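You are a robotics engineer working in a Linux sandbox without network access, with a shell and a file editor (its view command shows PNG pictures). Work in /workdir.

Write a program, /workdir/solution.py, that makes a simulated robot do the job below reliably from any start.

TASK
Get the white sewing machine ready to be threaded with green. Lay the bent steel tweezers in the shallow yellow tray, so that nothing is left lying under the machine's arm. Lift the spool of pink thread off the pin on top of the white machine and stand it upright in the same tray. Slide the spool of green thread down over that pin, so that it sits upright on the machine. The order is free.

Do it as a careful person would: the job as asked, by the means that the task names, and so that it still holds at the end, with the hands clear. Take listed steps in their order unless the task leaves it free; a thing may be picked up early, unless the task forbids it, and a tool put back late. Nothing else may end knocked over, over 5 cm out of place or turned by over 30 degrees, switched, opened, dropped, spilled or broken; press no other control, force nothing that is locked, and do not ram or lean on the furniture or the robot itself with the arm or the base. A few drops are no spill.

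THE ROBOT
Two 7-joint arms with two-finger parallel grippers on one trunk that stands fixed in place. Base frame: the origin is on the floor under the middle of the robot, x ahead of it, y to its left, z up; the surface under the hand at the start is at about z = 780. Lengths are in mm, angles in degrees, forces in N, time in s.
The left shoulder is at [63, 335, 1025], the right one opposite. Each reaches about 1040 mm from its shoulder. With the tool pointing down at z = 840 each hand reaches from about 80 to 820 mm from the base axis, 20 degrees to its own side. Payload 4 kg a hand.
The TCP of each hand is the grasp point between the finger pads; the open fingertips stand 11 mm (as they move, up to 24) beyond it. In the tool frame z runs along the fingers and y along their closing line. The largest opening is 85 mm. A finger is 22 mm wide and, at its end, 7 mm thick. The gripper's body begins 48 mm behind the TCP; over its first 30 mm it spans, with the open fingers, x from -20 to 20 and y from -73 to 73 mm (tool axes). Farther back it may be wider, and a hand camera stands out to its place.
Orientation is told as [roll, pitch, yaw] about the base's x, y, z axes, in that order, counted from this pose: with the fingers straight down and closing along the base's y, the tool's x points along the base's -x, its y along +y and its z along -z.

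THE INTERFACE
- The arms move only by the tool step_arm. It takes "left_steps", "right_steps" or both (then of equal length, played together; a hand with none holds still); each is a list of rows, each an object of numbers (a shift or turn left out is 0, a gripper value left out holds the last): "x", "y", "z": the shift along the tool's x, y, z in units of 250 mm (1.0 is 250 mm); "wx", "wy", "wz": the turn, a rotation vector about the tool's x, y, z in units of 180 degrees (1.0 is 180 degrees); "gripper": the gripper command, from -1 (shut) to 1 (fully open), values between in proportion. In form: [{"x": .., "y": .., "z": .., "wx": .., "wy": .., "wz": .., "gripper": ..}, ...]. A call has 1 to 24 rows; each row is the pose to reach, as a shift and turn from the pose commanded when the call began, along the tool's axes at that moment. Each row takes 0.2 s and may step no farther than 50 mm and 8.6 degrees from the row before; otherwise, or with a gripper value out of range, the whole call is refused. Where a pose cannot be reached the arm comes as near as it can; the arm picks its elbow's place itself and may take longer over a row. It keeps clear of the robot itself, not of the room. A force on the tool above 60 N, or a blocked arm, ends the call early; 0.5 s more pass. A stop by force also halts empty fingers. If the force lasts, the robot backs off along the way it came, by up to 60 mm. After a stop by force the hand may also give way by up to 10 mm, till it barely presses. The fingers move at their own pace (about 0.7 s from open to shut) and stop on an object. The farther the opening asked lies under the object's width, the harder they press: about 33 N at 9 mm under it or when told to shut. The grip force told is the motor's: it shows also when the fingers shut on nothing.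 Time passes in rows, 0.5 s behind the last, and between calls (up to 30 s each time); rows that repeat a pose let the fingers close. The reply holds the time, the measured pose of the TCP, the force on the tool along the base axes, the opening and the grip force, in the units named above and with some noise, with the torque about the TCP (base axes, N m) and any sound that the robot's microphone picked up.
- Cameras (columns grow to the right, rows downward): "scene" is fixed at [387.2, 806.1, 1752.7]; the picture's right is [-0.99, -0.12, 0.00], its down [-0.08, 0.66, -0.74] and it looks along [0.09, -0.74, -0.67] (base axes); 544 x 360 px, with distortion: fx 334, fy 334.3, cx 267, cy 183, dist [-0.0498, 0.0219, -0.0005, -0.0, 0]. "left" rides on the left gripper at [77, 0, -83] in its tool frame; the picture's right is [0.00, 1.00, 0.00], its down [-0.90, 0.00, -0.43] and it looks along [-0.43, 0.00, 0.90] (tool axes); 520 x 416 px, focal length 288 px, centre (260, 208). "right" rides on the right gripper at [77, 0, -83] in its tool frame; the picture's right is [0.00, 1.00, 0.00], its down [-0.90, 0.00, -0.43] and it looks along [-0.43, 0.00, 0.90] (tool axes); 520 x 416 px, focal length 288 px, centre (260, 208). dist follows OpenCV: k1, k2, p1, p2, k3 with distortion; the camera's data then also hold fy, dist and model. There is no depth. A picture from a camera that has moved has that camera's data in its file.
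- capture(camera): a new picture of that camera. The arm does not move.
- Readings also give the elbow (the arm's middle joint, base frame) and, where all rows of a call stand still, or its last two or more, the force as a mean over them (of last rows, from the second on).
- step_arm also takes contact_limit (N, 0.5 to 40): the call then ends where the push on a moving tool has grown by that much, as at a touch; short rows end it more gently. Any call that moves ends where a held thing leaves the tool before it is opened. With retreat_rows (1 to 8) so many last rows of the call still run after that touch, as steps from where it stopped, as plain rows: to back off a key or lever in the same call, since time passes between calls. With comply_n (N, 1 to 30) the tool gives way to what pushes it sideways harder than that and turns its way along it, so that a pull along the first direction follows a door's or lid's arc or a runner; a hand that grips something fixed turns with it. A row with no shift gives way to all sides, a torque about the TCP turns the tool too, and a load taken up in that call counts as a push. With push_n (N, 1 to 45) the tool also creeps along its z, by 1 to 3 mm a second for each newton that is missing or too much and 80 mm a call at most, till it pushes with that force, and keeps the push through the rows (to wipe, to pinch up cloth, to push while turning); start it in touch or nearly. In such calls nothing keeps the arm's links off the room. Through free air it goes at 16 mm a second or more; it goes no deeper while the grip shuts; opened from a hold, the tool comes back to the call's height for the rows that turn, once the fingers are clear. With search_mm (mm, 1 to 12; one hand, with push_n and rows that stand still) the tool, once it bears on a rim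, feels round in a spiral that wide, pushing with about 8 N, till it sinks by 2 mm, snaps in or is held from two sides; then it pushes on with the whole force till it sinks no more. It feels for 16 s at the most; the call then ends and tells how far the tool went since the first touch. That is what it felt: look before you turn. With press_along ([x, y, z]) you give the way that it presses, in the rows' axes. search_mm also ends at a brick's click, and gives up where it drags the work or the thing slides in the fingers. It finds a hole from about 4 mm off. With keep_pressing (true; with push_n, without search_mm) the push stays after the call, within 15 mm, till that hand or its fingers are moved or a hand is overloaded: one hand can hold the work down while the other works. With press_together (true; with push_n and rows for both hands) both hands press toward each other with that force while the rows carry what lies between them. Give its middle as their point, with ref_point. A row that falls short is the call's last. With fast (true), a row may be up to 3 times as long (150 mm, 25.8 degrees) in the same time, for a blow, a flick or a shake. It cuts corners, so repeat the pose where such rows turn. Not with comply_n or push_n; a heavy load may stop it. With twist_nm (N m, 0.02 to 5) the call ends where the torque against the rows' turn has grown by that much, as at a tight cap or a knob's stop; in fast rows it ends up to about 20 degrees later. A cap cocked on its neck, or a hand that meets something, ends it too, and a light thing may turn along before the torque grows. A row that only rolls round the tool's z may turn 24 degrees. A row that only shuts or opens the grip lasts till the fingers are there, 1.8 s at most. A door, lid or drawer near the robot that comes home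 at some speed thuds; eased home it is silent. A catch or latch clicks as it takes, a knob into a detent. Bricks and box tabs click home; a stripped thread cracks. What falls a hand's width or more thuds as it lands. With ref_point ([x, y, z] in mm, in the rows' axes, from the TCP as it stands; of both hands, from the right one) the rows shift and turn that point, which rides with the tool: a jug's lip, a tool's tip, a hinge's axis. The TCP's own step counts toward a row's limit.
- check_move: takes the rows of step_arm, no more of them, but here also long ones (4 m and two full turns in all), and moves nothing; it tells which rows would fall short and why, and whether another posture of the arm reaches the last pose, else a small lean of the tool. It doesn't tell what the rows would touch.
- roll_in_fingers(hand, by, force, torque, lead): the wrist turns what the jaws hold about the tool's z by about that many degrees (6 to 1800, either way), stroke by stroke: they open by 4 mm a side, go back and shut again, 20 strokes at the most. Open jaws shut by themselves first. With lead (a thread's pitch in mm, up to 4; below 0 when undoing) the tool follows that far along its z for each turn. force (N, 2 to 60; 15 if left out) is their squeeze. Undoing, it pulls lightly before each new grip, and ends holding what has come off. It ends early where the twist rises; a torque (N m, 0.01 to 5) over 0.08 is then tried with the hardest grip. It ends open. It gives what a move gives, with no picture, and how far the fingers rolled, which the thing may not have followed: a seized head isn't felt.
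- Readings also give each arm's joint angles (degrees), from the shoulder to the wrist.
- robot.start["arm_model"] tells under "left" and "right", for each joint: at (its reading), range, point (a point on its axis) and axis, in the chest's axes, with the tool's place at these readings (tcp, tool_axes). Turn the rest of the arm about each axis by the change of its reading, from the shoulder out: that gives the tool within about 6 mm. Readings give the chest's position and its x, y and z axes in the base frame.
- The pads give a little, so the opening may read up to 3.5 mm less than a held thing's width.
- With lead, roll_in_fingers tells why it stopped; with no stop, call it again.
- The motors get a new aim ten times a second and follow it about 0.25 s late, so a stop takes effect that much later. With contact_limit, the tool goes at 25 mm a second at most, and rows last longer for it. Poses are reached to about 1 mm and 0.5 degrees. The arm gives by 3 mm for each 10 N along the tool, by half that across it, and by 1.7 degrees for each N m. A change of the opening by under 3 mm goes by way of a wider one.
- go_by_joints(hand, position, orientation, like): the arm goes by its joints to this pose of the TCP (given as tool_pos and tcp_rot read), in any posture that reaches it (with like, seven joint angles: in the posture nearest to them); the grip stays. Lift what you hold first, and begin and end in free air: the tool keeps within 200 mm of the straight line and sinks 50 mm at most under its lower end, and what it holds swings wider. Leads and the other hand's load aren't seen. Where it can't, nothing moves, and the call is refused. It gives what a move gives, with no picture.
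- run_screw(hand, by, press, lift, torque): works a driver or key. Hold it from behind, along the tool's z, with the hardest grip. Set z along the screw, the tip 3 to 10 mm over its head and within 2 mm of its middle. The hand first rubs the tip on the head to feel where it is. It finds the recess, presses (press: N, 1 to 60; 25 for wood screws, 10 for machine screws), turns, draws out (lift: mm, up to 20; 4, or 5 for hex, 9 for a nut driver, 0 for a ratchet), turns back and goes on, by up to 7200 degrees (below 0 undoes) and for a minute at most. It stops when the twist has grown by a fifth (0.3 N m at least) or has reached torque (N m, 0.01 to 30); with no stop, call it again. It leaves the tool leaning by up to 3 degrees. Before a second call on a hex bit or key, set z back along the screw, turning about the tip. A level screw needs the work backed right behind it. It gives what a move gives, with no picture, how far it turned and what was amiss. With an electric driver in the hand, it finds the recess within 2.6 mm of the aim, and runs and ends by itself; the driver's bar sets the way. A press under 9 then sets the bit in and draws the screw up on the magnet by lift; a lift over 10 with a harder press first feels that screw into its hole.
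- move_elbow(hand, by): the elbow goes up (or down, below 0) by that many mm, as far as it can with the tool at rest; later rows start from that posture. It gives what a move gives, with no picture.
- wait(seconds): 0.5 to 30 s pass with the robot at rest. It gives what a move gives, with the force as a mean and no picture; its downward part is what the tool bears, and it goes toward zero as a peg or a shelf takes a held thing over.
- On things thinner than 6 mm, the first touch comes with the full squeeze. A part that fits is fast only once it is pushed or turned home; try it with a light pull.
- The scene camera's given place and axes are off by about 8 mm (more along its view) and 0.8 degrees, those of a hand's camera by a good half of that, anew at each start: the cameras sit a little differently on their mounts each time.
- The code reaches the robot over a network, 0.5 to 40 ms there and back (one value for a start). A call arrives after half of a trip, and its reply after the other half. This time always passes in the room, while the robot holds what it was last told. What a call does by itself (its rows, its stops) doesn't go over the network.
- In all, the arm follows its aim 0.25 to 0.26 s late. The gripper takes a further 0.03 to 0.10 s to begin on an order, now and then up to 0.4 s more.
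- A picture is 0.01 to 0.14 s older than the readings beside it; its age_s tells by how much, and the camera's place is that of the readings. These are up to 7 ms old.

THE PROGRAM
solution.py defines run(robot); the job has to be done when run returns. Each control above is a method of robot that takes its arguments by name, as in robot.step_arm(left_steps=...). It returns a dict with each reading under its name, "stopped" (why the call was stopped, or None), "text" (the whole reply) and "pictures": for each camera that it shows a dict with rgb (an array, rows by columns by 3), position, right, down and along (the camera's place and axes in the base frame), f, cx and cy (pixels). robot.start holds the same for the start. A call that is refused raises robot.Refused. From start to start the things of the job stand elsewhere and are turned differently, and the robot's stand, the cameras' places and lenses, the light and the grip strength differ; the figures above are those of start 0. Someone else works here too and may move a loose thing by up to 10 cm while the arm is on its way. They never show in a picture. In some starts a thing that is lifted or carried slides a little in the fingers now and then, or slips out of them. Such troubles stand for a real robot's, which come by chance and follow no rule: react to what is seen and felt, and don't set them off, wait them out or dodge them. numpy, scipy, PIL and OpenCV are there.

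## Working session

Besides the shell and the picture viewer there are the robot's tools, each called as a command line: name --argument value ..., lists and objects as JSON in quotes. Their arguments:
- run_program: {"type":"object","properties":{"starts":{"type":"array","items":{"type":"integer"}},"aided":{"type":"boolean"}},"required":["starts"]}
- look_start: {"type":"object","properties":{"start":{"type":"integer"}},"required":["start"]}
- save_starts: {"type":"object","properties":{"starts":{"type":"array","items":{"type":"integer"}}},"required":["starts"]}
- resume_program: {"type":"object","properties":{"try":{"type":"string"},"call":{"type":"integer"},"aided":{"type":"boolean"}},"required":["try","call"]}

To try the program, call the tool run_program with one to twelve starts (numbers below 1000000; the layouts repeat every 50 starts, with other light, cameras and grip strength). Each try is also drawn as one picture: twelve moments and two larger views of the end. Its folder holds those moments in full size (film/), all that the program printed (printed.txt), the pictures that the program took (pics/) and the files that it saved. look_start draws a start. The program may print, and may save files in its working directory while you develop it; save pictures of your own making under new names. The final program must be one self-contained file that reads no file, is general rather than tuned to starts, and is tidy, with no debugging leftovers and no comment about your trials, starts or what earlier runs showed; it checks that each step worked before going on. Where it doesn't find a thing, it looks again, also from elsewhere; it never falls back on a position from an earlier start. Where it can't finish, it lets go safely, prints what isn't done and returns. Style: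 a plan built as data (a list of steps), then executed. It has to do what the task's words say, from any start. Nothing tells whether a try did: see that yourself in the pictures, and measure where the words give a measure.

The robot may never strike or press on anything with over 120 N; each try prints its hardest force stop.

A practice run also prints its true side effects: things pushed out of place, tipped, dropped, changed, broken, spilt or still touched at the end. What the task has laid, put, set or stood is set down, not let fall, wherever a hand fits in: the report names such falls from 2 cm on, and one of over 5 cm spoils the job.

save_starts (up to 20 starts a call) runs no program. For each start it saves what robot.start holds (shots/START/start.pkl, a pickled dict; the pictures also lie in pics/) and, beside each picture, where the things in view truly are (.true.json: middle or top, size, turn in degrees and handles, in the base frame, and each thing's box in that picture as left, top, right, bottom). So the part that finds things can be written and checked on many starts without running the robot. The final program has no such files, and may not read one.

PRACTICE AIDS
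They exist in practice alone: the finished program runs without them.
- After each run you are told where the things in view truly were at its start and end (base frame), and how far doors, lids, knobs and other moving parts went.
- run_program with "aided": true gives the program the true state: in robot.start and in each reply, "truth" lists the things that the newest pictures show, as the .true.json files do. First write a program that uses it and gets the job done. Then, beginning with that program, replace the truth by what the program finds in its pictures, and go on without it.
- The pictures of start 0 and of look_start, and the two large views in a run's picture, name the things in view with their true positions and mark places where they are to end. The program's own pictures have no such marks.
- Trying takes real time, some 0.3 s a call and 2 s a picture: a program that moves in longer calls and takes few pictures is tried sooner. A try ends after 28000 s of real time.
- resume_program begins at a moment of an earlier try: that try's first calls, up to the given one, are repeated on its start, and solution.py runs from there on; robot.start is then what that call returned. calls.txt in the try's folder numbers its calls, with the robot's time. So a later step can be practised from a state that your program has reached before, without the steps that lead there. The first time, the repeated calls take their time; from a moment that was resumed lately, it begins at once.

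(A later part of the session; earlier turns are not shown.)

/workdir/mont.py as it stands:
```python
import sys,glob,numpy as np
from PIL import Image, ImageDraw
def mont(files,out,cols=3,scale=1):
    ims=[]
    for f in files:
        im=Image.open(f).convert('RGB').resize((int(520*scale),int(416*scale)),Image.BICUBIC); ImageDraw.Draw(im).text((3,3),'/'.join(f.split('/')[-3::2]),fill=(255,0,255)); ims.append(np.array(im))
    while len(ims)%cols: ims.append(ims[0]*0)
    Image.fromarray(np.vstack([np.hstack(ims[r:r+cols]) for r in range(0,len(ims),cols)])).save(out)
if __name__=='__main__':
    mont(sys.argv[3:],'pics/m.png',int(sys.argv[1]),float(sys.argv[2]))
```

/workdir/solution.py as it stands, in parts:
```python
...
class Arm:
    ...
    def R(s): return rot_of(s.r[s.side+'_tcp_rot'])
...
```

```bash
cd /workdir; cat > dev/a_head.py <<'E'
"""Get the white sewing machine ready to be threaded with green.

The right arm does the work and finds everything with its own camera; the left arm stands aside.
Lengths are in mm, angles in degrees, places in the base frame unless a name says otherwise.
"""
import itertools
import warnings

import cv2
import numpy as np
from scipy.optimize import least_squares
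from scipy.spatial.transform import Rotation as Rot

UP = np.array([0.0, 0.0, 1.0])
TOOL_AT_ZERO = np.diag([-1.0, 1.0, -1.0])
CAMERA_IN_TOOL = np.array([77.0, 0.0, -83.0])
CAMERA_TILT = 25.6

# Sizes of the things and the heights of what they rest on.
TABLE, BED, PIN_FOOT, PIN_LENGTH = 780.0, 859.0, 1071.0, 47.0
SPOOL_HEIGHT, SPOOL_RADIUS = 43.0, 14.0
TWEEZERS_LENGTH = 128.0
TRAY_FLOOR, TRAY_RIM = 782.0, 798.0
TRAY_OUTER, TRAY_INNER = np.array([65.0, 45.0]), np.array([61.0, 41.0])

# The machine as rounded boxes (low corner, high corner, rounding); origin under the pin, x to its back.
MACHINE = [
    ([-120, -64, 700], [30, 272, BED], 12),     # bed
    ([-96, -62, 800], [30, 58, 1069], 16),      # pillar
    ([-63, 0, 985], [20, 272, 1063], 8),        # arm
    ([-56, 138, 935], [20, 272, 1063], 8),      # head
    ([-32, 186, 850], [8, 216, 950], 2),        # needle and presser foot
    ([-118, -32, 880], [-80, 26, 1040], 10),    # dials and reverse lever
    ([-75, -85, 960], [5, -50, 1040], 10),      # handwheel
    ([-54, -2, 1060], [-38, 36, 1088], 3),      # bobbin winder
    ([-62, 125, 1055], [10, 215, 1082], 5),     # tension dial and thread guides
]
# What stands round it: the second machine, the wall, the pedal, the iron and the small wares.
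SURROUNDINGS = [
    ([90, -70, 700], [330, 340, 1125], 10),
    ([200, -2000, 0], [900, 2000, 2500], 0),
    ([-240, -275, 700], [-100, -175, 815], 5),
    ([-330, -2000, 700], [330, -380, 930], 10),
    ([-60, 300, 700], [330, 2000, 870], 10),
]
# The table top and the robot's own uprights, in the base frame.
FIXTURES = [
    ([-2000, -2000, 0], [2000, 2000, TABLE], 0),
    ([-300, -110, 0], [-20, 110, 2000], 50),
    ([0, -395, 0], [125, -270, 950], 55),
]


class Failure(Exception):
    """A step that could not be done."""


# ---------------------------------------------------------------- geometry

def heading(yaw):
    return np.array([np.cos(np.radians(yaw)), np.sin(np.radians(yaw)), 0.0])


def yaw_of(direction):
    return float(np.degrees(np.arctan2(direction[1], direction[0])))


def about_z(yaw):
    return np.column_stack([heading(yaw), heading(yaw + 90), UP])


def at_height(point, z):
    return np.array([point[0], point[1], z], float)


def wrapped(angle, period=360):
    return (angle + period / 2) % period - period / 2


def aim(yaw, dip):
    """Tool axes for fingers that point along yaw, dip under the horizon, close level and have the camera on top."""
    cos, sin = np.cos(np.radians(dip)), np.sin(np.radians(dip))
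    x, z = heading(yaw) * sin + UP * cos, heading(yaw) * cos - UP * sin
    return np.column_stack([x, np.cross(z, x), z])


def viewpoint(target, yaw, dip, distance):
    """The tool pose whose camera looks at target along yaw, dip under the horizon."""
    rot = aim(yaw, dip - CAMERA_TILT)
    return target - aim(yaw, dip)[:, 2] * distance - rot @ CAMERA_IN_TOOL, rot


def fingertip_reach(gap):
    """How far the fingertips stand beyond the TCP; they swing forward as they shut."""
    return np.sqrt(57.5 ** 2 - (gap / 2 - 5.5) ** 2) - 33


def hand_points(gap):
    """Points on the outside of the hand, in the tool frame."""
    def block(*spans, n=3):
        return list(itertools.product(*[np.linspace(a, b, n) for a, b in spans]))

    tip, points = fingertip_reach(gap), []
    for side in (1, -1):
        points += [(x, side * y, z) for x in (-11, 11) for y in (gap / 2, gap / 2 + 7)
                   for z in np.linspace(tip, tip - 37, 7)]
        points += [(x, side * ((gap / 2 + 32) * (1 - t) + 68 * t), (tip - 51) * (1 - t) - 78 * t)
                   for x in (-13.5, 13.5) for t in np.linspace(0, 1, 6)]
        points += block((-13.5, 13.5), (side * 30, side * 62), (-80, -90), n=2)
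        points += block((-20, 20), (side * 13, side * (gap / 2 + 14)), (tip - 44, -80))
    points += block((-35, -63), (-17, 17), (-77, -120))
    points += block((40, 85), (-45, 45), (-135, -165))
    points += [(x, y, z) for y in (-14, 14) for x, z in ((63, -90), (89, -78), (101, -104), (75, -116))]
    points += [(45 * np.cos(a), 45 * np.sin(a), z) for z in (-100, -140, -180) for a in np.arange(12) * np.pi / 6]
    return np.array(points, float)


def placed_boxes(boxes, origin=(0, 0), yaw=0):
    return [(at_height(origin, 0), about_z(yaw), np.add(low, r), np.subtract(high, r), r) for low, high, r in boxes]


def clearance(boxes, points):
    """Distance from each point to the nearest box, below zero inside one."""
    nearest = np.full(points.shape[:-1], np.inf)
    for origin, axes, low, high, rounding in boxes:
        local = (points - origin) @ axes
        out = np.maximum(low - local, local - high)
        distance = np.linalg.norm(np.maximum(out, 0), axis=-1) + np.minimum(out.max(-1), 0) - rounding
        nearest = np.minimum(nearest, distance)
    return nearest


E
cat > dev/b_arm.py <<'E'
# ---------------------------------------------------------------- the arm

class Kinematics:
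    """Forward and inverse kinematics of one arm, for many postures at once."""

    def __init__(self, start, side):
        model, chest = start["arm_model"][side], np.array(start["chest position"])
        self.at = np.array(model["at"])
        self.low, self.high = np.array(model["range"]).T
        self.axis = np.array(model["axis"]) / np.linalg.norm(model["axis"], axis=1, keepdims=True)
        self.point = np.array(model["point"]) + chest
        self.tcp = np.array(model["tcp"]) + chest
        self.tool = Rot.from_matrix(np.array(model["tool_axes"]).T).as_matrix()

    def forward(self, q):
        """TCP, tool axes, joint points and Jacobian (lengths in units of 300 mm)."""
        q = np.atleast_2d(q)
        rot, shift = np.tile(np.eye(3), (len(q), 1, 1)), np.zeros((len(q), 3))
        points, axes = [], []
        for j in range(7):
            points.append(rot @ self.point[j] + shift)
            axes.append(rot @ self.axis[j])
            angle, cross = np.radians(q[:, j] - self.at[j])[:, None, None], np.cross(np.eye(3), self.axis[j])
            rot = rot @ (np.eye(3) + np.sin(angle) * cross + (1 - np.cos(angle)) * (cross @ cross))
            shift = points[-1] - rot @ self.point[j]
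        tcp, points, axes = rot @ self.tcp + shift, np.stack(points, 1), np.stack(axes, 1)
        return tcp, rot @ self.tool, points, np.concatenate([np.cross(axes, tcp[:, None] - points) / 300, axes], 2)

    def solve(self, pos, rot, q, rounds):
        """Postures near q that reach the poses, and which of them do."""
        for _ in range(rounds):
            tcp, tool, _, jac = self.forward(q)
            error = np.hstack([(pos - tcp) / 300, Rot.from_matrix(rot @ tool.transpose(0, 2, 1)).as_rotvec()])
            normal = jac.transpose(0, 2, 1) @ jac + 2e-3 * np.eye(6)
            step = (jac @ np.linalg.solve(normal, error[..., None]))[..., 0]
            step /= np.maximum(1, np.abs(step).max(1, keepdims=True) / 0.4)
            q = np.clip(q + np.degrees(step), self.low + 1, self.high - 1)
        return q, np.linalg.norm(error, axis=1) < 0.005

    def link_points(self, q):
        """Points along the middle of the upper arm, the forearm and the wrist."""
        tcp, tool, points, _ = self.forward(q)
        chain = [points[:, 1], points[:, 3], points[:, 5], tcp - 190 * tool[:, :, 2]]
        return np.stack([a + (b - a) * t for a, b in zip(chain, chain[1:]) for t in np.linspace(0.2, 1, 5)], 1)

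    def strain(self, q):
        """A cost that grows near the joints' limits and near singular postures."""
        margin = np.minimum(q - self.low, self.high - q)
        weakest = np.linalg.svd(self.forward(q)[3], compute_uv=False)[:, -1]
        return (np.maximum(0, 1 - margin / 20) ** 2).sum(1) * 60 + np.maximum(0, 1 - weakest / 0.3) ** 2 * 60


class Arm:
    """One arm: planned moves by its joints, straight moves of the tool, and the fingers."""
    LINK_RADIUS = 52

    def __init__(self, robot, side, obstacles):
        self.robot, self.side, self.obstacles = robot, side, obstacles
        self.kinematics = Kinematics(robot.start, side)
        self.random = np.random.default_rng(0)
        self.reply = robot.start
        self.pos, self.rot = self.measured()    # the pose that is commanded

    def reading(self, name):
        return np.array(self.reply[f"{self.side}_{name}"], float)

    def measured(self):
        return self.reading("tool_pos"), Rot.from_euler("xyz", self.reading("tcp_rot"), degrees=True).as_matrix() @ TOOL_AT_ZERO

    @property
    def gap(self):
        return float(self.reading("finger_gap"))

    def step(self, rows, **options):
        self.reply = self.robot.step_arm(**{f"{self.side}_steps": rows}, **options)
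        if self.reply["stopped"]:
            self.pos, self.rot = self.measured()
        return not self.reply["stopped"]

    def line(self, pos, rot=None, stride=25, **options):
        """Move the tool straight to a pose; False if it was stopped on the way."""
        rot = self.rot if rot is None else rot
        while True:
            shift = self.rot.T @ (pos - self.pos)
            turn = Rot.from_matrix(self.rot.T @ rot).as_rotvec(degrees=True)
            count = int(max(np.linalg.norm(shift) / stride, np.linalg.norm(turn) / 5)) + 1
            shares = np.arange(1, min(count, 24) + 1) / count
            rows = [dict(zip(("x", "y", "z", "wx", "wy", "wz"), (np.r_[shift / 250, turn / 180] * s).tolist()))
                    for s in shares]
            if not self.step(rows, **options):
                return False
            self.pos = self.pos + self.rot @ shift * shares[-1]
            self.rot = self.rot @ Rot.from_rotvec(turn * shares[-1], degrees=True).as_matrix()
            if count <= 24:
                return True

    def rest(self):
        self.reply = self.robot.wait(seconds=0.5)

    def trim(self):
        """Take out what is left between the commanded and the measured pose."""
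        wanted = self.pos, self.rot
        self.rest()
        self.pos, self.rot = self.measured()
        self.line(*wanted)

    def grip(self, gap):
        self.step([{"gripper": float(np.clip(gap / 42.5 - 1, -1, 1))}])

    def link_clearance(self, q):
        points = self.kinematics.link_points(q)
        tcp, tool, joints, _ = self.kinematics.forward(q)
        hand = tcp[:, None] - tool[:, None, :, 2] * np.array([0, 60, 120])[:, None]
        upper = np.concatenate([joints[:, 1:2], points[:, :4]], 1)
        own = np.linalg.norm(hand[:, :, None] - upper[:, None], axis=-1).min((1, 2)) - 160
        return np.minimum(own, clearance(self.obstacles(), points[:, 1:]).min(1) - self.LINK_RADIUS)

    def postures(self, options):
        """For options (cost, poses) the postures from which the poses can be passed in turn, cheapest first."""
        kin, now = self.kinematics, self.reading("joint angles")
        each = int(np.clip(1500 // len(options), 8, 60))
        owner = np.repeat(np.arange(len(options)), each)
        easy = np.array([0, 45, 0, 95, 0, 0, 0])
        q = easy + self.random.normal(size=(len(owner), 7)) * [45, 20, 35, 25, 50, 40, 60]
        q[::each] = now
        cost, first = np.array([option[0] for option in options], float)[owner], None
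        strain = np.zeros(len(owner))
        for k in range(len(options[0][1])):
            pos, rot = (np.array([option[1][k][i] for option in options])[owner] for i in (0, 1))
            before = q
            q, good = kin.solve(pos, rot, q, 20 if k else 45)
            first = first if k else q
            room = self.link_clearance(q)
            good &= (room > 15) & (np.minimum(q - kin.low, kin.high - q).min(1) > 4)
            if k:
                good &= np.abs(q - before).max(1) < 50
            strain = np.maximum(strain, kin.strain(q) + np.maximum(0, 70 - room) * 0.5)
            owner, q, first, cost, strain = (a[good] for a in (owner, q, first, cost, strain))
            if not len(owner):
                return []
        cost += strain + np.abs(first - now).max(1) * 0.12 + np.abs(first - easy)[:, [0, 2, 4, 6]].sum(1) * 0.05
        return [(owner[i], first[i]) for i in np.argsort(cost)]

    def passage(self, start, end):
        """The postures on a straight way in joint space, and the least room round the arm and the hand at each."""
        way = np.linspace(start, end, int(np.abs(end - start).max() / 3) + 2)
        tcp, tool, _, _ = self.kinematics.forward(way)
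        load = [(x, y, z) for x in (-35, 35) for y in (-15, 15) for z in (-20, 60)] if self.loaded else []
        points = tcp[:, None] + np.vstack([hand_points(self.gap)[::2], *load]) @ tool.transpose(0, 2, 1)
        return np.minimum(self.link_clearance(way), clearance(self.obstacles(), points).min(1))

    @property
    def loaded(self):
        return self.reading("gripper_force") > 3

    def is_free(self, start, end):
        room = self.passage(start, end)
        steps = np.arange(len(room))
        needed = np.minimum(30, np.minimum(room[0] - 2 + steps, room[-1] - 2 + steps[::-1]))
        return bool((room >= needed).all())

    def route(self, goal):
        """Postures that lead to the goal with room to spare, or None."""
        now = self.reading("joint angles")
        if self.is_free(now, goal):
            return [goal]
        share = self.random.uniform(0.1, 0.9, (400, 1))
        vias = now + (goal - now) * share + self.random.normal(size=(400, 7)) * self.random.uniform(5, 40, (400, 1))
        vias = np.clip(vias, self.kinematics.low + 5, self.kinematics.high - 5)
        vias = vias[(self.link_clearance(vias) > 40) & (self.kinematics.forward(vias)[0][:, 2] > TABLE + 120)]
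        length = np.linalg.norm(vias - now, axis=1) + np.linalg.norm(vias - goal, axis=1)
        for via in vias[np.argsort(length)[:60]]:
            if self.is_free(now, via) and self.is_free(via, goal):
                return [via, goal]
        return None

    def swing(self, goal, pose=None):
        """Go straight in joint space, in pieces short enough for the robot to take them as they are."""
        now = self.reading("joint angles")
        tcp = self.kinematics.forward(np.linspace(now, goal, 21))[0]
        bulge = np.linalg.norm(tcp - np.linspace(tcp[0], tcp[-1], 21), axis=1).max()
        if bulge > 110 or tcp[:, 2].min() < min(tcp[0, 2], tcp[-1, 2]) - 30:
            return self.swing((now + goal) / 2) and self.swing(goal, pose)
        pos, rot = pose or [a[0] for a in self.kinematics.forward(goal)[:2]]
        with warnings.catch_warnings():
            warnings.simplefilter("ignore")
            angles = Rot.from_matrix(rot @ TOOL_AT_ZERO).as_euler("xyz", degrees=True)
        try:
            self.reply = self.robot.go_by_joints(hand=self.side, position=pos.tolist(), orientation=angles.tolist(),
                                                 like=goal.tolist())
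        except self.robot.Refused:
            return False
        self.pos, self.rot = self.measured() if self.reply["stopped"] else (pos, rot)
        return not self.reply["stopped"]

    def travel(self, options):
        """Go to the first pose of the best option (cost, poses, ...) that can be carried out, and return that option."""
        for index, goal in self.postures(options)[:40:4] if options else []:
            route = self.route(goal)
            if route and all(self.swing(via) for via in route[:-1]) and self.swing(goal, options[index][1][0]):
                return options[index]
        return None


E
cat > dev/e3.py <<'E'
def truth(r,name):
    return [o for o in r['truth'] if o['name']==name]
def run(robot):
    np.set_printoptions(precision=1,suppress=True,linewidth=170)
    s=robot.start
    pin=np.array(truth(s,'front machine spool pin')[0]['top'])
    tray=np.array(truth(s,'empty parts tray')[0]['top'])
    green=np.array([o['centre'] for o in truth(s,'thread spool') if o['centre'][2]<900][0])
    boxes=placed_boxes(FIXTURES)+placed_boxes(MACHINE+SURROUNDINGS,pin)
    L=Arm(robot,'left',lambda:boxes[:2]); R=Arm(robot,'right',lambda:boxes)
    L.travel([(0,[(np.array([330,560,1250.]),aim(-30,60))])])
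    def st(n):
        print(n,'pos',R.measured()[0],'err',R.measured()[0]-R.pos,'q',R.reading('joint angles'),'F',R.reading('ft_force'),'gap',R.gap,R.reading('gripper_force'),R.reply['stopped'],'t',R.reply['clock'])
    def look(c='right'):
        r=robot.capture(camera=c)
        print('   truth',[(o['name'][:8],o['centre'],o['yaw'],o['tilt'],o['foot_top_z']) for o in r['truth'] if o['name'] in('bent tweezers','thread spool') and o['centre'][0]<pin[0]+100])
    R.grip(56)
    T=at_height(pin,BED)+[-63,71,0]+72*heading(62)
    rot=aim(0,25); corner=np.array([-11,0,fingertip_reach(56)])
    p=T-rot@corner
    R.travel([(0,[(p+[-110,0,40],rot),(p+[0,0,16],rot),(p,rot)])]); st('pre'); look()
    R.line(p+[0,0,18]); st('over'); look()
    R.line(p+[0,0,-3],stride=3,contact_limit=2); st('touch'); print(R.reply['text'][:200])
    R.line(R.pos+[0,0,3]); st('up'); look()
    for g in(40,28,16,0): R.grip(g); st('grip'); look()
    R.line(R.pos+[0,0,15],stride=8); st('lift'); look()
    R.line(R.pos+[-170,0,30]); st('out'); look()
    opts=[]
    for yaw in(60,120,-60,-120):
        rot=aim(yaw,30); p=at_height(tray,TRAY_FLOOR)+8*heading(yaw)-rot@[-11,0,24.4]
        opts.append((0,[(p+[0,0,90],rot),(p,rot)]))
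    o=R.travel(opts); st('tray'); look(); look('left')
    p=o[1][1][0]
    R.line(p+[0,0,25]); look()
    R.line(p,stride=3,contact_limit=1.5); st('down'); look()
    R.grip(18); st('open'); look()
    R.line(R.pos+[0,0,90]); look()
    # pink
    R.grip(46)
    yaw=yaw_of(pin-[63,-335,0]); rot=aim(yaw,28); g=np.array([0,0,6.])
    p=pin+[0,0,28]-rot@g
    R.travel([(0,[(p-rot[:,2]*70+[0,0,20],rot),(p,rot),(p+[0,0,60],rot)])]); st('prepink'); look()
    R.line(p,stride=12); R.trim(); st('atpink'); look()
    R.grip(0); R.rest(); st('gripped'); look()
    R.line(p+[0,0,60],stride=6); st('lifted'); look()
    R.line(R.pos-heading(yaw)*120); st('back'); look()
    spot=at_height(tray,TRAY_FLOOR)+[-13,33,0]
    opts=[]
    for y in range(30,100,10):
        rot=aim(y,28); q=spot+[0,0,28]-rot@g
        opts.append((0,[(q+[0,0,90],rot),(q,rot)]))
    o=R.travel(opts); st('tray'); look()
    q=o[1][1][0]
    R.line(q+[0,0,10]); R.line(q-[0,0,4],stride=2,contact_limit=2); st('down'); look()
    R.grip(34); R.line(R.pos+[0,0,90],stride=12); look()
    R.grip(50)
    opts=[]
    for y in range(-180,180,10):
        rot=aim(y,28); q=at_height(green,TABLE+28)-rot@g
        opts.append((0,[(q+[0,0,70]-heading(y)*30,rot),(q,rot)]))
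    o=R.travel(opts); st('pregreen'); look()
    R.line(o[1][1][0],stride=12); R.trim(); look(); R.grip(0); st('gripped'); look()
    R.line(R.pos+[0,0,90]); look()
    rot=aim(yaw,28)
    R.travel([(0,[(p+[0,0,60]-heading(yaw)*100,rot),(p+[0,0,60],rot),(p,rot)])]); st('prepin'); look()
    R.line(p+[0,0,53]); R.trim(); st('overpin'); look()
    R.line(p-[0,0,3],stride=3,contact_limit=3); st('down'); look()
    R.grip(46); R.line(R.pos-rot[:,2]*70+[0,0,20]); st('end'); look()
E
cat dev/a_head.py dev/b_arm.py dev/e3.py > solution.py
```

```text
(no output)
```

run_program --starts '[1]' --aided true

```text
start 1: the program ran to its end; ended at 101 s after 80 calls; force stops 0; side effects: none; picture: runs/005_start1/film.png
truly, at the start (base frame, mm): bent tweezers middle [768.0, -26.0, 865.0], turned 62.0 degrees; empty parts tray top [470.0, 230.0, 782.0], turned -90.0 degrees; thread spool middle [802.0, -155.0, 1093.0], turned 96.0 degrees; thread spool middle [386.0, 22.0, 801.0], turned -5.0 degrees; front machine spool pin top [802.0, -155.0, 1071.0], turned -90.0 degrees; front machine stitch dial middle [696.0, -158.0, 1010.0], turned to 0.0 degrees (shut 0.0, open 180.0); front machine bobbin winder middle [756.0, -128.0, 1076.0], slid to 0.0 (shut 0.0, open 10.0)
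truly, at the end (base frame, mm): empty parts tray top [470.0, 230.0, 782.0], turned -90.0 degrees; thread spool middle [457.0, 264.0, 804.0], turned 146.0 degrees; thread spool middle [802.0, -155.0, 1093.0], turned -84.0 degrees; front machine spool pin top [802.0, -155.0, 1071.0], turned -90.0 degrees; front machine bobbin winder middle [756.0, -128.0, 1076.0], slid to 0.0 (shut 0.0, open 10.0); front machine stitch dial middle [696.0, -159.0, 1010.0], turned to 0.0 degrees (shut 0.0, open 180.0); front machine handwheel middle [766.0, -228.0, 1000.0], turned to 0.0 degrees (shut 0.0, open 360.0); front machine tension dial middle [757.0, -12.0, 1073.0], turned to 80.0 degrees (shut 0.0, open 200.0); front machine stitch length dial middle [696.0, -159.0, 944.0], turned to 42.8 degrees (shut 0.0, open 120.0); rear machine stitch dial middle [923.0, -149.0, 1008.0], turned to 0.0 degrees (shut 0.0, open 180.0); rear machine bobbin winder middle [960.0, -91.0, 1073.0], slid to 0.0 (shut 0.0, open 10.0); sewing machine middle [757.0, -52.0, 949.0], turned -90.0 degrees; front machine reverse lever middle [695.0, -159.0, 890.0], slid to -0.0 (shut 0.0, open 13.0); thread spool middle [1008.0, -113.0, 1093.0], turned 65.0 degrees; rear machine stitch length dial middle [921.0, -125.0, 930.0], turned to 40.0 degrees (shut 0.0, open 120.0); rear machine tension dial middle [950.0, 25.0, 1073.0], turned to 80.0 degrees (shut 0.0, open 200.0)
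truly, parts that move: front machine stitch dial turns from 0 (shut) to 180 (open) degrees: 0 at the start, 0 to 0 on the way, 0 at the end; front machine bobbin winder slides from 0 (shut) to 10 (open) mm: 0 at the start, 0 to 0 on the way, 0 at the end; front machine take-up lever slides from 0 (shut) to 46 (open) mm: 0 at the start, 0 to 0 on the way, 0 at the end; front machine tension dial turns from 0 (shut) to 200 (open) degrees: 80 at the start, 80 to 80 on the way, 80 at the end; front machine presser foot slides from 0 (shut) to 9 (open) mm: -0 at the start, -0 to -0 on the way, -0 at the end; tweezers leg turns from 0 (shut) to 3 (open) degrees: -0 at the start, -0 to 3.1 on the way, -0 at the end; front machine stitch length dial turns from 0 (shut) to 120 (open) degrees: 40 at the start, 40 to 43.1 on the way, 42.8 at the end; front machine reverse lever slides from 0 (shut) to 13 (open) mm: -0 at the start, -0 to -0 on the way, -0 at the end
87.0], 60.0, 1, [782.0, 792.0]), ('thread s', [457.0, 264.0, 804.0], 146.0, 1, [782.0, 826.0]), ('thread s', [386.0, 22.0, 801.0], -5.0, 0, [780.0, 823.0])]
pregreen pos [386.3 -13.3 880.7] err [ 0.3 -0.  -0.1] q [  1.3  42.7  -8.2 129.1  87.8 -55.8  -9.5] F [ 0.3  0.4 -0.7] gap 49.9 0.1 None t 78.2
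   truth [('bent twe', [471.0, 228.0, 787.0], 60.0, 1, [782.0, 792.0]), ('thread s', [457.0, 264.0, 804.0], 146.0, 1, [782.0, 826.0]), ('thread s', [386.0, 22.0, 801.0], -5.0, 0, [780.0, 823.0])]
   truth [('bent twe', [471.0, 228.0, 787.0], 60.0, 1, [782.0, 792.0]), ('thread s', [457.0, 264.0, 804.0], 146.0, 1, [782.0, 826.0]), ('thread s', [386.0, 22.0, 801.0], -5.0, 0, [780.0, 823.0])]
gripped pos [386.4  16.4 810.6] err [ 0.4 -0.3 -0.2] q [  5.3  55.2  -9.5 126.3  78.1 -54.7   2.9] F [ 0.2 -0.1  0.4] gap 27.7 45.2 None t 83.2
   truth [('bent twe', [471.0, 228.0, 787.0], 60.0, 1, [782.0, 792.0]), ('thread s', [457.0, 264.0, 804.0], 146.0, 1, [782.0, 826.0]), ('thread s', [386.0, 22.0, 802.0], -5.0, 0, [780.0, 823.0])]
   truth [('bent twe', [471.0, 228.0, 787.0], 60.0, 1, [782.0, 792.0]), ('thread s', [457.0, 264.0, 804.0], 146.0, 1, [782.0, 826.0]), ('thread s', [385.0, 22.0, 892.0], -5.0, 0, [870.0, 913.0])]
prepin pos [ 699.3 -180.2 1162.4] err [-0.4 -0.3  0.6] q [  7.5  13.4  -6.2 100.5   4.8   4.1  -3.4] F [ 0.9 -0.4  0.2] gap 27.7 44.5 None t 90.7
   truth [('thread s', [457.0, 264.0, 804.0], 146.0, 1, [782.0, 826.0]), ('thread s', [704.0, -178.0, 1154.0], -83.0, 1, [1132.0, 1175.0])]
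overpin pos [ 796.8 -156.1 1155. ] err [-0.1  0.2  0.2] q [11.4 26.4 -2.6 82.6  5.3  9.  -4.4] F [-0.1  0.7  0.3] gap 27.7 44.7 None t 94.1
   truth [('thread s', [457.0, 264.0, 804.0], 146.0, 1, [782.0, 826.0]), ('thread s', [802.0, -155.0, 1146.0], -84.0, 1, [1124.0, 1168.0])]
down pos [ 797.4 -156.7 1101.9] err [0. 0. 0.] q [12.3 29.2 -1.  88.3  5.2  0.4 -4.8] F [-0.6 -0.5  1.2] gap 27.7 44.8 stopped in row 19 (right hand): the force on the tool changed by as much as was asked; the commanded pose now lies on the row's line, as far along as the tool got t 98.9
   truth [('thread s', [457.0, 264.0, 804.0], 146.0, 1, [782.0, 826.0]), ('thread s', [803.0, -155.0, 1093.0], -84.0, 1, [1071.0, 1115.0])]
end pos [ 735.7 -173.2 1154. ] err [-1.6 -1.9 -0.8] q [10.2 18.4 -3.2 95.1  5.2  4.5 -4.4] F [-0.3 -0.5 -1. ] gap 46.0 0.0 None t 101.3
   truth [('thread s', [457.0, 264.0, 804.0], 146.0, 1, [782.0, 826.0]), ('thread s', [802.0, -155.0, 1093.0], -84.0, 0, [1071.0, 1114.0])]
```

```bash
cd /workdir; head -48 runs/005_start1/printed.txt | cut -c1-210 | sed "s/, ('thread s', \[386.*//; s/, ('thread s', \[802.*//"; python3 mont.py 4 0.9 $(ls runs/005_start1/pics/*.png | grep -v 000_ | head -16)
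```

```text
pre pos [648.9 -20.1 917.4] err [-0.5  0.3  0. ] q [ 34.2  45.5 -15.8 108.4 -58.4 -56.6  32.1] F [ 0.2 -1.   0.4] gap 56.6 0.1 None t 17.4
   truth [('bent twe', [768.0, -26.0, 865.0], 62.0, 2, [859.0, 870.0])
over pos [759.9 -20.  896.7] err [0.5 0.4 1.3] q [ 28.8  53.7 -12.7  90.5 -56.8 -46.2  40.4] F [0.6 0.  0.3] gap 56.6 0.1 None t 19.0
   truth [('bent twe', [768.0, -26.0, 865.0], 62.0, 2, [859.0, 870.0])
touch pos [760.2 -20.2 878.6] err [0. 0. 0.] q [ 28.8  55.7 -12.4  90.6 -54.5 -47.1  37.8] F [0.  1.  0.8] gap 56.1 0.1 stopped in row 8 (right hand): the force on the tool changed by as much as was asked; the 
clock: 21.4
left_tool_pos: [330.1, 559.9, 1250.0]
left_tcp_rot: [-0.3, 30.1, 149.8]
left_ft_force: [0.2, 0.0, 0.3]
left_wrist_torque: [0.02, 0.03, 0.02]
left_finger_gap: 85.2
left_gripper_force: 0.0
l
up pos [759.4 -20.2 881.5] err [-0.8  0.  -0.1] q [ 28.9  55.3 -12.4  90.7 -54.8 -47.   38.1] F [-0.3 -0.4  0.8] gap 56.2 0.0 None t 22.1
   truth [('bent twe', [767.0, -26.0, 865.0], 62.0, 2, [859.0, 870.0])
grip pos [759.5 -20.2 881.6] err [-0.7  0.   0. ] q [ 28.9  55.3 -12.4  90.7 -54.8 -47.   38. ] F [0.6 0.6 0.4] gap 40.4 0.2 None t 23.1
   truth [('bent twe', [768.0, -27.0, 865.0], 59.0, 2, [859.0, 870.0])
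grip pos [759.8 -20.8 882.6] err [-0.4 -0.6  1. ] q [ 28.9  55.2 -12.4  90.7 -54.8 -47.   38.1] F [-0.4 -0.2  1.3] gap 28.2 0.1 None t 24.1
   truth [('bent twe', [769.0, -27.0, 865.0], 52.0, 2, [860.0, 870.0])
grip pos [760.1 -21.  883.1] err [-0.1 -0.8  1.5] q [ 28.9  55.2 -12.4  90.7 -54.7 -47.1  38. ] F [ 0.6 -0.9  2.9] gap 16.5 0.3 None t 25.1
   truth [('bent twe', [769.0, -26.0, 865.0], 39.0, 1, [859.0, 870.0])
grip pos [759.8 -20.7 881. ] err [-0.4 -0.5 -0.6] q [ 29.   55.3 -12.3  90.6 -55.2 -46.8  38.5] F [ 0.1 -0.4  0.2] gap 1.6 44.1 None t 26.5
   truth [('bent twe', [766.0, -21.0, 865.0], 2.0, 0, [861.0, 870.0])
lift pos [760.3 -20.2 896.5] err [ 0.1  0.  -0.1] q [ 29.1  53.6 -12.1  90.5 -56.9 -45.8  40.3] F [ 0.4  0.9 -0.3] gap 1.6 44.9 None t 27.5
   truth [('bent twe', [767.0, -21.0, 881.0], 2.0, 0, [876.0, 885.0])
out pos [589.3 -19.8 927.3] err [-0.9  0.4  0.7] q [ 39.3  41.8 -16.8 115.7 -62.9 -61.4  29.1] F [-0.3  0.   0.4] gap 1.6 44.3 None t 29.7
   truth [('bent twe', [596.0, -20.0, 912.0], 2.0, 0, [907.0, 916.0])
tray pos [466.6 223.4 893.5] err [ 0.4  0.  -0.2] q [ 34.2  45.9 -22.3 111.2   1.  -33.6  17.6] F [0.1 0.2 0.4] gap 1.6 44.7 None t 34.0
   truth [('bent twe', [470.0, 228.0, 877.0], 62.0, 5, [868.0, 887.0])
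   truth [('bent twe', [470.0, 228.0, 877.0], 62.0, 5, [868.0, 887.0])
   truth [('bent twe', [467.0, 227.0, 813.0], 62.0, 5, [803.0, 822.0])
down pos [466.2 224.2 807.9] err [0. 0. 0.] q [ 35.5  57.7 -20.4 110.4   3.8 -44.3  18.6] F [ 0.5 -0.1 -0.4] gap 1.6 45.0 stopped in row 9 (right hand): the force on the tool changed by as much as was asked; th
   truth [('bent twe', [469.0, 229.0, 792.0], 62.0, 4, [782.0, 801.0])
open pos [466.3 224.3 808.1] err [0.1 0.1 0.2] q [ 35.8  57.4 -20.2 110.3   3.3 -43.7  18.9] F [0.1 0.2 0.8] gap 17.3 0.0 None t 38.9
   truth [('bent twe', [471.0, 228.0, 787.0], 60.0, 1, [782.0, 792.0])
   truth [('bent twe', [471.0, 228.0, 787.0], 60.0, 1, [782.0, 792.0])
prepink pos [ 736.9 -170.6 1155.4] err [0.1 0.3 0.7] q [ 9.9 18.5 -3.6 94.7 -0.4  4.7  1.6] F [ 0.5 -0.2 -0.1] gap 45.6 0.0 None t 46.5
   truth [('thread s', [802.0, -155.0, 1093.0], 96.0, 0, [1071.0, 1114.0])
atpink pos [ 796.3 -156.5 1102.8] err [-0.6 -0.2  1. ] q [12.2 29.1 -1.2 88.4 -0.6  0.4  1.1] F [-0.5 -0.5 -0.3] gap 45.6 0.1 None t 51.0
   truth [('thread s', [802.0, -155.0, 1093.0], 96.0, 0, [1071.0, 1114.0])
gripped pos [ 796.3 -156.3 1102.7] err [-0.6 -0.   0.9] q [12.2 29.1 -1.1 88.4 -0.6  0.4  1.1] F [-0.7  0.6 -0.6] gap 27.4 44.4 None t 53.3
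   truth [('thread s', [802.0, -155.0, 1093.0], 97.0, 0, [1071.0, 1115.0])
lifted pos [ 797.1 -156.5 1161. ] err [ 0.2 -0.2 -0.8] q [12.3 26.1 -0.9 81.9 -0.6  9.9  1. ] F [ 0.8 -0.2  0.2] gap 27.4 44.7 None t 56.2
   truth [('thread s', [803.0, -155.0, 1151.0], 97.0, 0, [1130.0, 1173.0])
back pos [ 679.5 -184.4 1160.2] err [-0.8  0.3 -1.6] q [ 10.4  10.8  -2.9 104.3  -0.8   2.8   1.3] F [ 0.5  0.4 -1.1] gap 27.4 44.7 None t 57.8
   truth [('thread s', [685.0, -183.0, 1151.0], 97.0, 0, [1129.0, 1172.0])
tray pos [455.5 258.8 904.2] err [1.1 0.4 1.4] q [ 47.2  44.6  -9.5 108.3   3.7 -34.1   5.7] F [-0.7  0.1  0.3] gap 27.4 45.0 None t 63.7
   truth [('bent twe', [471.0, 228.0, 787.0], 60.0, 1, [782.0, 792.0]), ('thread s', [458.0, 264.0, 895.0], 143.0, 0, [873.0, 916.0])
```

View /workdir/pics/m.png

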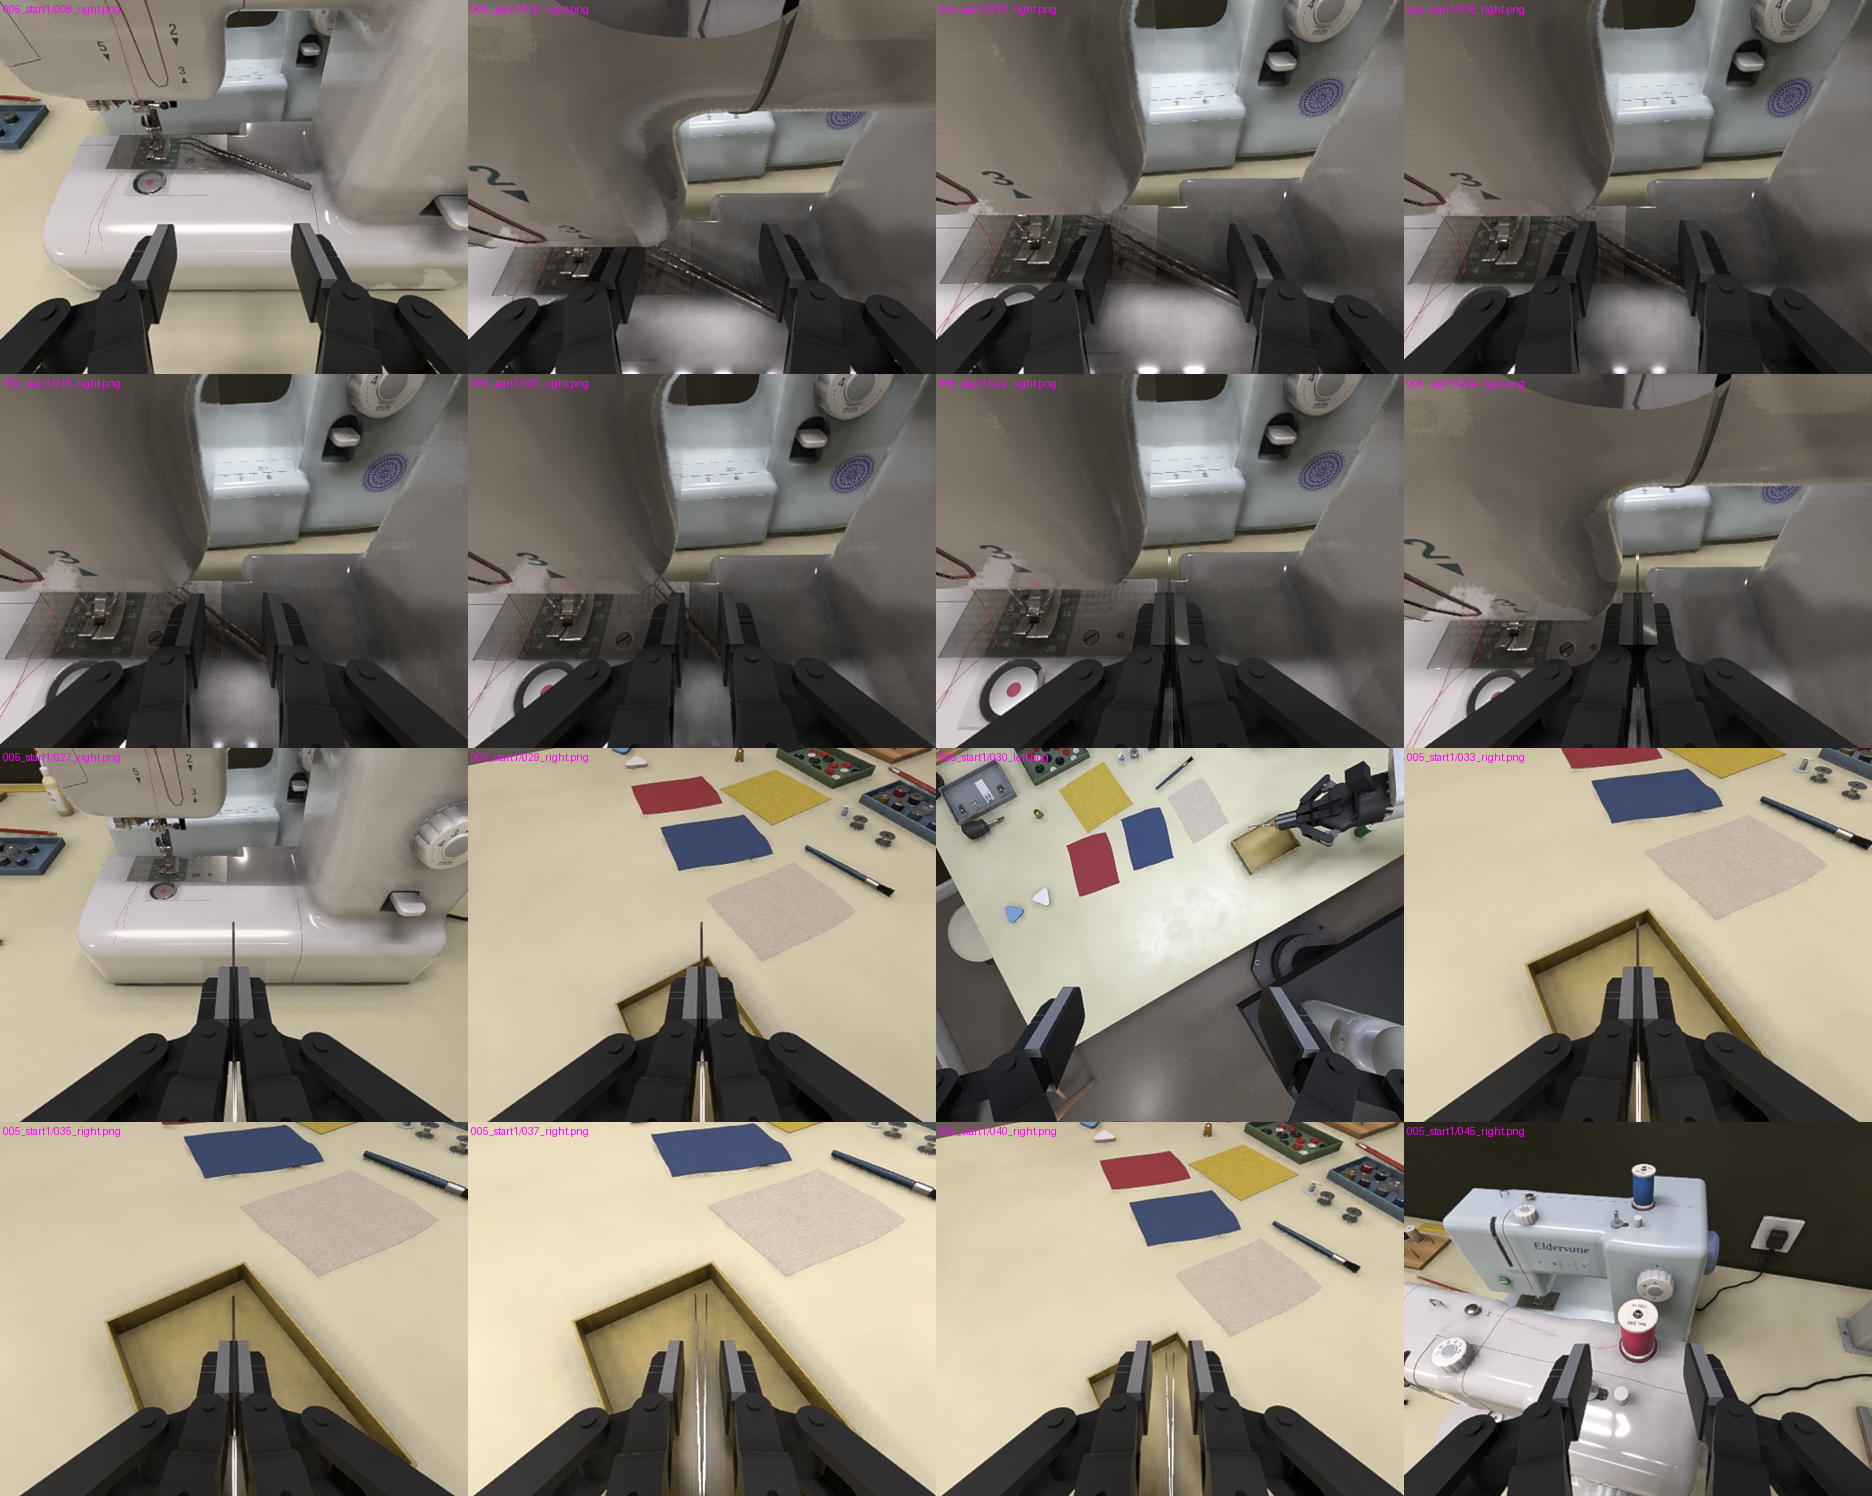

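```bash
cd /workdir; ls runs/005_start1/pics | grep true | head -3; python3 - <<'E'
s=open('dev/e3.py').read()
s=s.replace("""        print('   truth',[(o['name'][:8],o['centre'],o['yaw'],o['tilt'],o['foot_top_z']) for o in r['truth'] if o['name'] in('bent tweezers','thread spool') and o['centre'][0]<pin[0]+100])""",
"""        print('   dial',[(o['centre'],o['now']) for o in r['truth'] if o['name']=='front machine stitch length dial'])""")
s=s.replace("print(n,'pos',R.measured()[0],'err',R.measured()[0]-R.pos,'q',R.reading('joint angles'),'F',R.reading('ft_force'),'gap',R.gap,R.reading('gripper_force'),R.reply['stopped'],'t',R.reply['clock'])","print(n,end='')")
s=s[:s.index("    R.line(p,stride=12); R.trim(); st('atpink')")].replace("; print(R.reply['text'][:200])","")
open('dev/e4.py','w').write(s)
E
cat dev/a_head.py dev/b_arm.py dev/e4.py > solution.py
```

```text
(no output)
```

run_program --starts '[1]' --aided true

```text
start 1: the program ran to its end; ended at 50 s after 37 calls; force stops 0; side effects: none; picture: runs/006_start1/film.png
truly, at the start (base frame, mm): bent tweezers middle [768.0, -26.0, 865.0], turned 62.0 degrees; empty parts tray top [470.0, 230.0, 782.0], turned -90.0 degrees; thread spool middle [802.0, -155.0, 1093.0], turned 96.0 degrees; thread spool middle [386.0, 22.0, 801.0], turned -5.0 degrees; front machine spool pin top [802.0, -155.0, 1071.0], turned -90.0 degrees; front machine stitch dial middle [696.0, -158.0, 1010.0], turned to 0.0 degrees (shut 0.0, open 180.0); front machine bobbin winder middle [756.0, -128.0, 1076.0], slid to 0.0 (shut 0.0, open 10.0)
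truly, at the end (base frame, mm): empty parts tray top [470.0, 230.0, 782.0], turned -90.0 degrees; thread spool middle [802.0, -155.0, 1093.0], turned 96.0 degrees; thread spool middle [386.0, 22.0, 801.0], turned -5.0 degrees; front machine spool pin top [802.0, -155.0, 1071.0], turned -90.0 degrees; front machine bobbin winder middle [756.0, -128.0, 1076.0], slid to 0.0 (shut 0.0, open 10.0); thread from the spool middle [795.0, -62.0, 1071.0]; front machine stitch dial middle [696.0, -158.0, 1010.0], turned to 0.0 degrees (shut 0.0, open 180.0); front machine handwheel middle [766.0, -228.0, 1000.0], turned to 0.0 degrees (shut 0.0, open 360.0); front machine tension dial middle [758.0, -12.0, 1073.0], turned to 80.0 degrees (shut 0.0, open 200.0); front machine stitch length dial middle [696.0, -158.0, 944.0], turned to 40.0 degrees (shut 0.0, open 120.0); front machine take-up lever middle [741.0, 31.0, 1047.0], slid to 0.0 (shut 0.0, open 46.0); rear machine stitch dial middle [923.0, -149.0, 1008.0], turned to 0.0 degrees (shut 0.0, open 180.0); rear machine bobbin winder middle [960.0, -91.0, 1073.0], slid to 0.0 (shut 0.0, open 10.0); sewing machine middle [757.0, -52.0, 949.0], turned -90.0 degrees; front machine reverse lever middle [695.0, -158.0, 890.0], slid to -0.0 (shut 0.0, open 13.0); thread spool middle [1008.0, -113.0, 1093.0], turned 65.0 degrees
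truly, parts that move: front machine stitch dial turns from 0 (shut) to 180 (open) degrees: 0 at the start, 0 to 0 on the way, 0 at the end; front machine bobbin winder slides from 0 (shut) to 10 (open) mm: 0 at the start, 0 to 0 on the way, 0 at the end; front machine take-up lever slides from 0 (shut) to 46 (open) mm: 0 at the start, 0 to 0 on the way, 0 at the end; front machine tension dial turns from 0 (shut) to 200 (open) degrees: 80 at the start, 80 to 80 on the way, 80 at the end; front machine presser foot slides from 0 (shut) to 9 (open) mm: -0 at the start, -0 to -0 on the way, -0 at the end; tweezers leg turns from 0 (shut) to 3 (open) degrees: -0 at the start, -0 to 3.1 on the way, -0 at the end; front machine stitch length dial turns from 0 (shut) to 120 (open) degrees: 40 at the start, 40 to 40 on the way, 40 at the end; front machine reverse lever slides from 0 (shut) to 13 (open) mm: -0 at the start, -0 to -0 on the way, -0 at the end
pre   dial [([696.0, -158.0, 944.0], 40.0)]
over   dial [([696.0, -158.0, 944.0], 40.0)]
touchup   dial [([696.0, -158.0, 944.0], 40.0)]
grip   dial [([696.0, -158.0, 944.0], 40.0)]
grip   dial [([696.0, -158.0, 944.0], 40.0)]
grip   dial [([696.0, -158.0, 944.0], 40.0)]
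grip   dial [([696.0, -158.0, 944.0], 40.0)]
lift   dial [([696.0, -158.0, 944.0], 40.0)]
out   dial [([696.0, -158.0, 944.0], 40.0)]
tray   dial []
   dial []
   dial []
down   dial []
open   dial []
   dial []
prepink   dial [([696.0, -158.0, 944.0], 40.0)]
```

```bash
cd /workdir; python3 - <<'E'
s=open('dev/e3.py').read()
s=s.replace("""        print('   truth',[(o['name'][:8],o['centre'],o['yaw'],o['tilt'],o['foot_top_z']) for o in r['truth'] if o['name'] in('bent tweezers','thread spool') and o['centre'][0]<pin[0]+100])""",
"""        print('   dial',[(o['centre'],o['now']) for o in r['truth'] if o['name']=='front machine stitch length dial'])""")
s=s.replace("print(n,'pos',R.measured()[0],'err',R.measured()[0]-R.pos,'q',R.reading('joint angles'),'F',R.reading('ft_force'),'gap',R.gap,R.reading('gripper_force'),R.reply['stopped'],'t',R.reply['clock'])","print(n,end='')")
s=s.replace("; print(R.reply['text'][:200])","")
s=s.replace("for g in(40,28,16,0): R.grip(g); st('grip'); look()","R.grip(0)")
open('dev/e4.py','w').write(s)
E
cat dev/a_head.py dev/b_arm.py dev/e4.py > solution.py;  python3 mont.py 4 0.9 $(ls runs/005_start1/pics/*.png | grep -v 000_ | tail -n +17)
```

```text
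(no output)
```

run_program --starts '[1]' --aided true

```text
start 1: the program ran to its end; ended at 94 s after 73 calls; force stops 0; side effects: spool green tipped; picture: runs/007_start1/film.png
truly, at the start (base frame, mm): bent tweezers middle [768.0, -26.0, 865.0], turned 62.0 degrees; empty parts tray top [470.0, 230.0, 782.0], turned -90.0 degrees; thread spool middle [802.0, -155.0, 1093.0], turned 96.0 degrees; thread spool middle [386.0, 22.0, 801.0], turned -5.0 degrees; front machine spool pin top [802.0, -155.0, 1071.0], turned -90.0 degrees; front machine stitch dial middle [696.0, -158.0, 1010.0], turned to 0.0 degrees (shut 0.0, open 180.0); front machine bobbin winder middle [756.0, -128.0, 1076.0], slid to 0.0 (shut 0.0, open 10.0)
truly, at the end (base frame, mm): empty parts tray top [470.0, 231.0, 782.0], turned -90.0 degrees; thread spool middle [458.0, 264.0, 804.0], turned 144.0 degrees; thread spool middle [948.0, -331.0, 794.0], turned 62.0 degrees; front machine spool pin top [802.0, -155.0, 1071.0], turned -90.0 degrees; front machine bobbin winder middle [756.0, -129.0, 1076.0], slid to 0.0 (shut 0.0, open 10.0); front machine stitch dial middle [696.0, -159.0, 1010.0], turned to 0.0 degrees (shut 0.0, open 180.0); front machine tension dial middle [757.0, -13.0, 1073.0], turned to 80.0 degrees (shut 0.0, open 200.0); front machine handwheel middle [766.0, -228.0, 1000.0], turned to 0.0 degrees (shut 0.0, open 360.0); front machine take-up lever middle [740.0, 30.0, 1047.0], slid to 0.0 (shut 0.0, open 46.0); front machine stitch length dial middle [696.0, -159.0, 944.0], turned to 56.8 degrees (shut 0.0, open 120.0); rear machine stitch dial middle [923.0, -149.0, 1008.0], turned to 0.0 degrees (shut 0.0, open 180.0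); rear machine bobbin winder middle [960.0, -91.0, 1073.0], slid to 0.0 (shut 0.0, open 10.0); thread spool middle [1008.0, -113.0, 1093.0], turned 65.0 degrees; sewing machine middle [756.0, -52.0, 949.0], turned -90.0 degrees; front machine reverse lever middle [695.0, -159.0, 890.0], slid to -0.0 (shut 0.0, open 13.0); rear machine tension dial middle [950.0, 25.0, 1073.0], turned to 80.0 degrees (shut 0.0, open 200.0)
truly, parts that move: front machine stitch dial turns from 0 (shut) to 180 (open) degrees: 0 at the start, 0 to 0 on the way, 0 at the end; front machine bobbin winder slides from 0 (shut) to 10 (open) mm: 0 at the start, 0 to 0 on the way, 0 at the end; front machine take-up lever slides from 0 (shut) to 46 (open) mm: 0 at the start, 0 to 0 on the way, 0 at the end; front machine tension dial turns from 0 (shut) to 200 (open) degrees: 80 at the start, 80 to 80 on the way, 80 at the end; front machine presser foot slides from 0 (shut) to 9 (open) mm: -0 at the start, -0 to -0 on the way, -0 at the end; tweezers leg turns from 0 (shut) to 3 (open) degrees: -0 at the start, -0 to 3.1 on the way, -0 at the end; front machine stitch length dial turns from 0 (shut) to 120 (open) degrees: 40 at the start, 40 to 56.8 on the way, 56.8 at the end; front machine reverse lever slides from 0 (shut) to 13 (open) mm: -0 at the start, -0 to -0 on the way, -0 at the end
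pre   dial [([696.0, -158.0, 944.0], 40.0)]
over   dial [([696.0, -158.0, 944.0], 40.0)]
touchup   dial [([696.0, -158.0, 944.0], 40.0)]
lift   dial [([696.0, -158.0, 944.0], 40.0)]
out   dial [([696.0, -158.0, 944.0], 40.0)]
tray   dial []
   dial []
   dial []
down   dial []
open   dial []
   dial []
prepink   dial [([696.0, -158.0, 944.0], 40.0)]
atpink   dial [([696.0, -158.0, 944.0], 40.0)]
gripped   dial [([696.0, -158.0, 944.0], 40.0)]
lifted   dial [([696.0, -158.0, 944.0], 40.0)]
back   dial [([696.0, -158.0, 944.0], 40.0)]
tray   dial []
down   dial []
   dial []
pregreen   dial [([696.0, -158.0, 944.0], 40.0)]
   dial [([696.0, -158.0, 944.0], 40.0)]
gripped   dial [([696.0, -158.0, 944.0], 40.0)]
   dial [([696.0, -158.0, 944.0], 40.0)]
prepin   dial [([696.0, -159.0, 944.0], 56.8)]
overpin   dial [([696.0, -159.0, 944.0], 56.8)]
down   dial [([696.0, -159.0, 944.0], 56.8)]
end   dial [([696.0, -159.0, 944.0], 56.8)]
```

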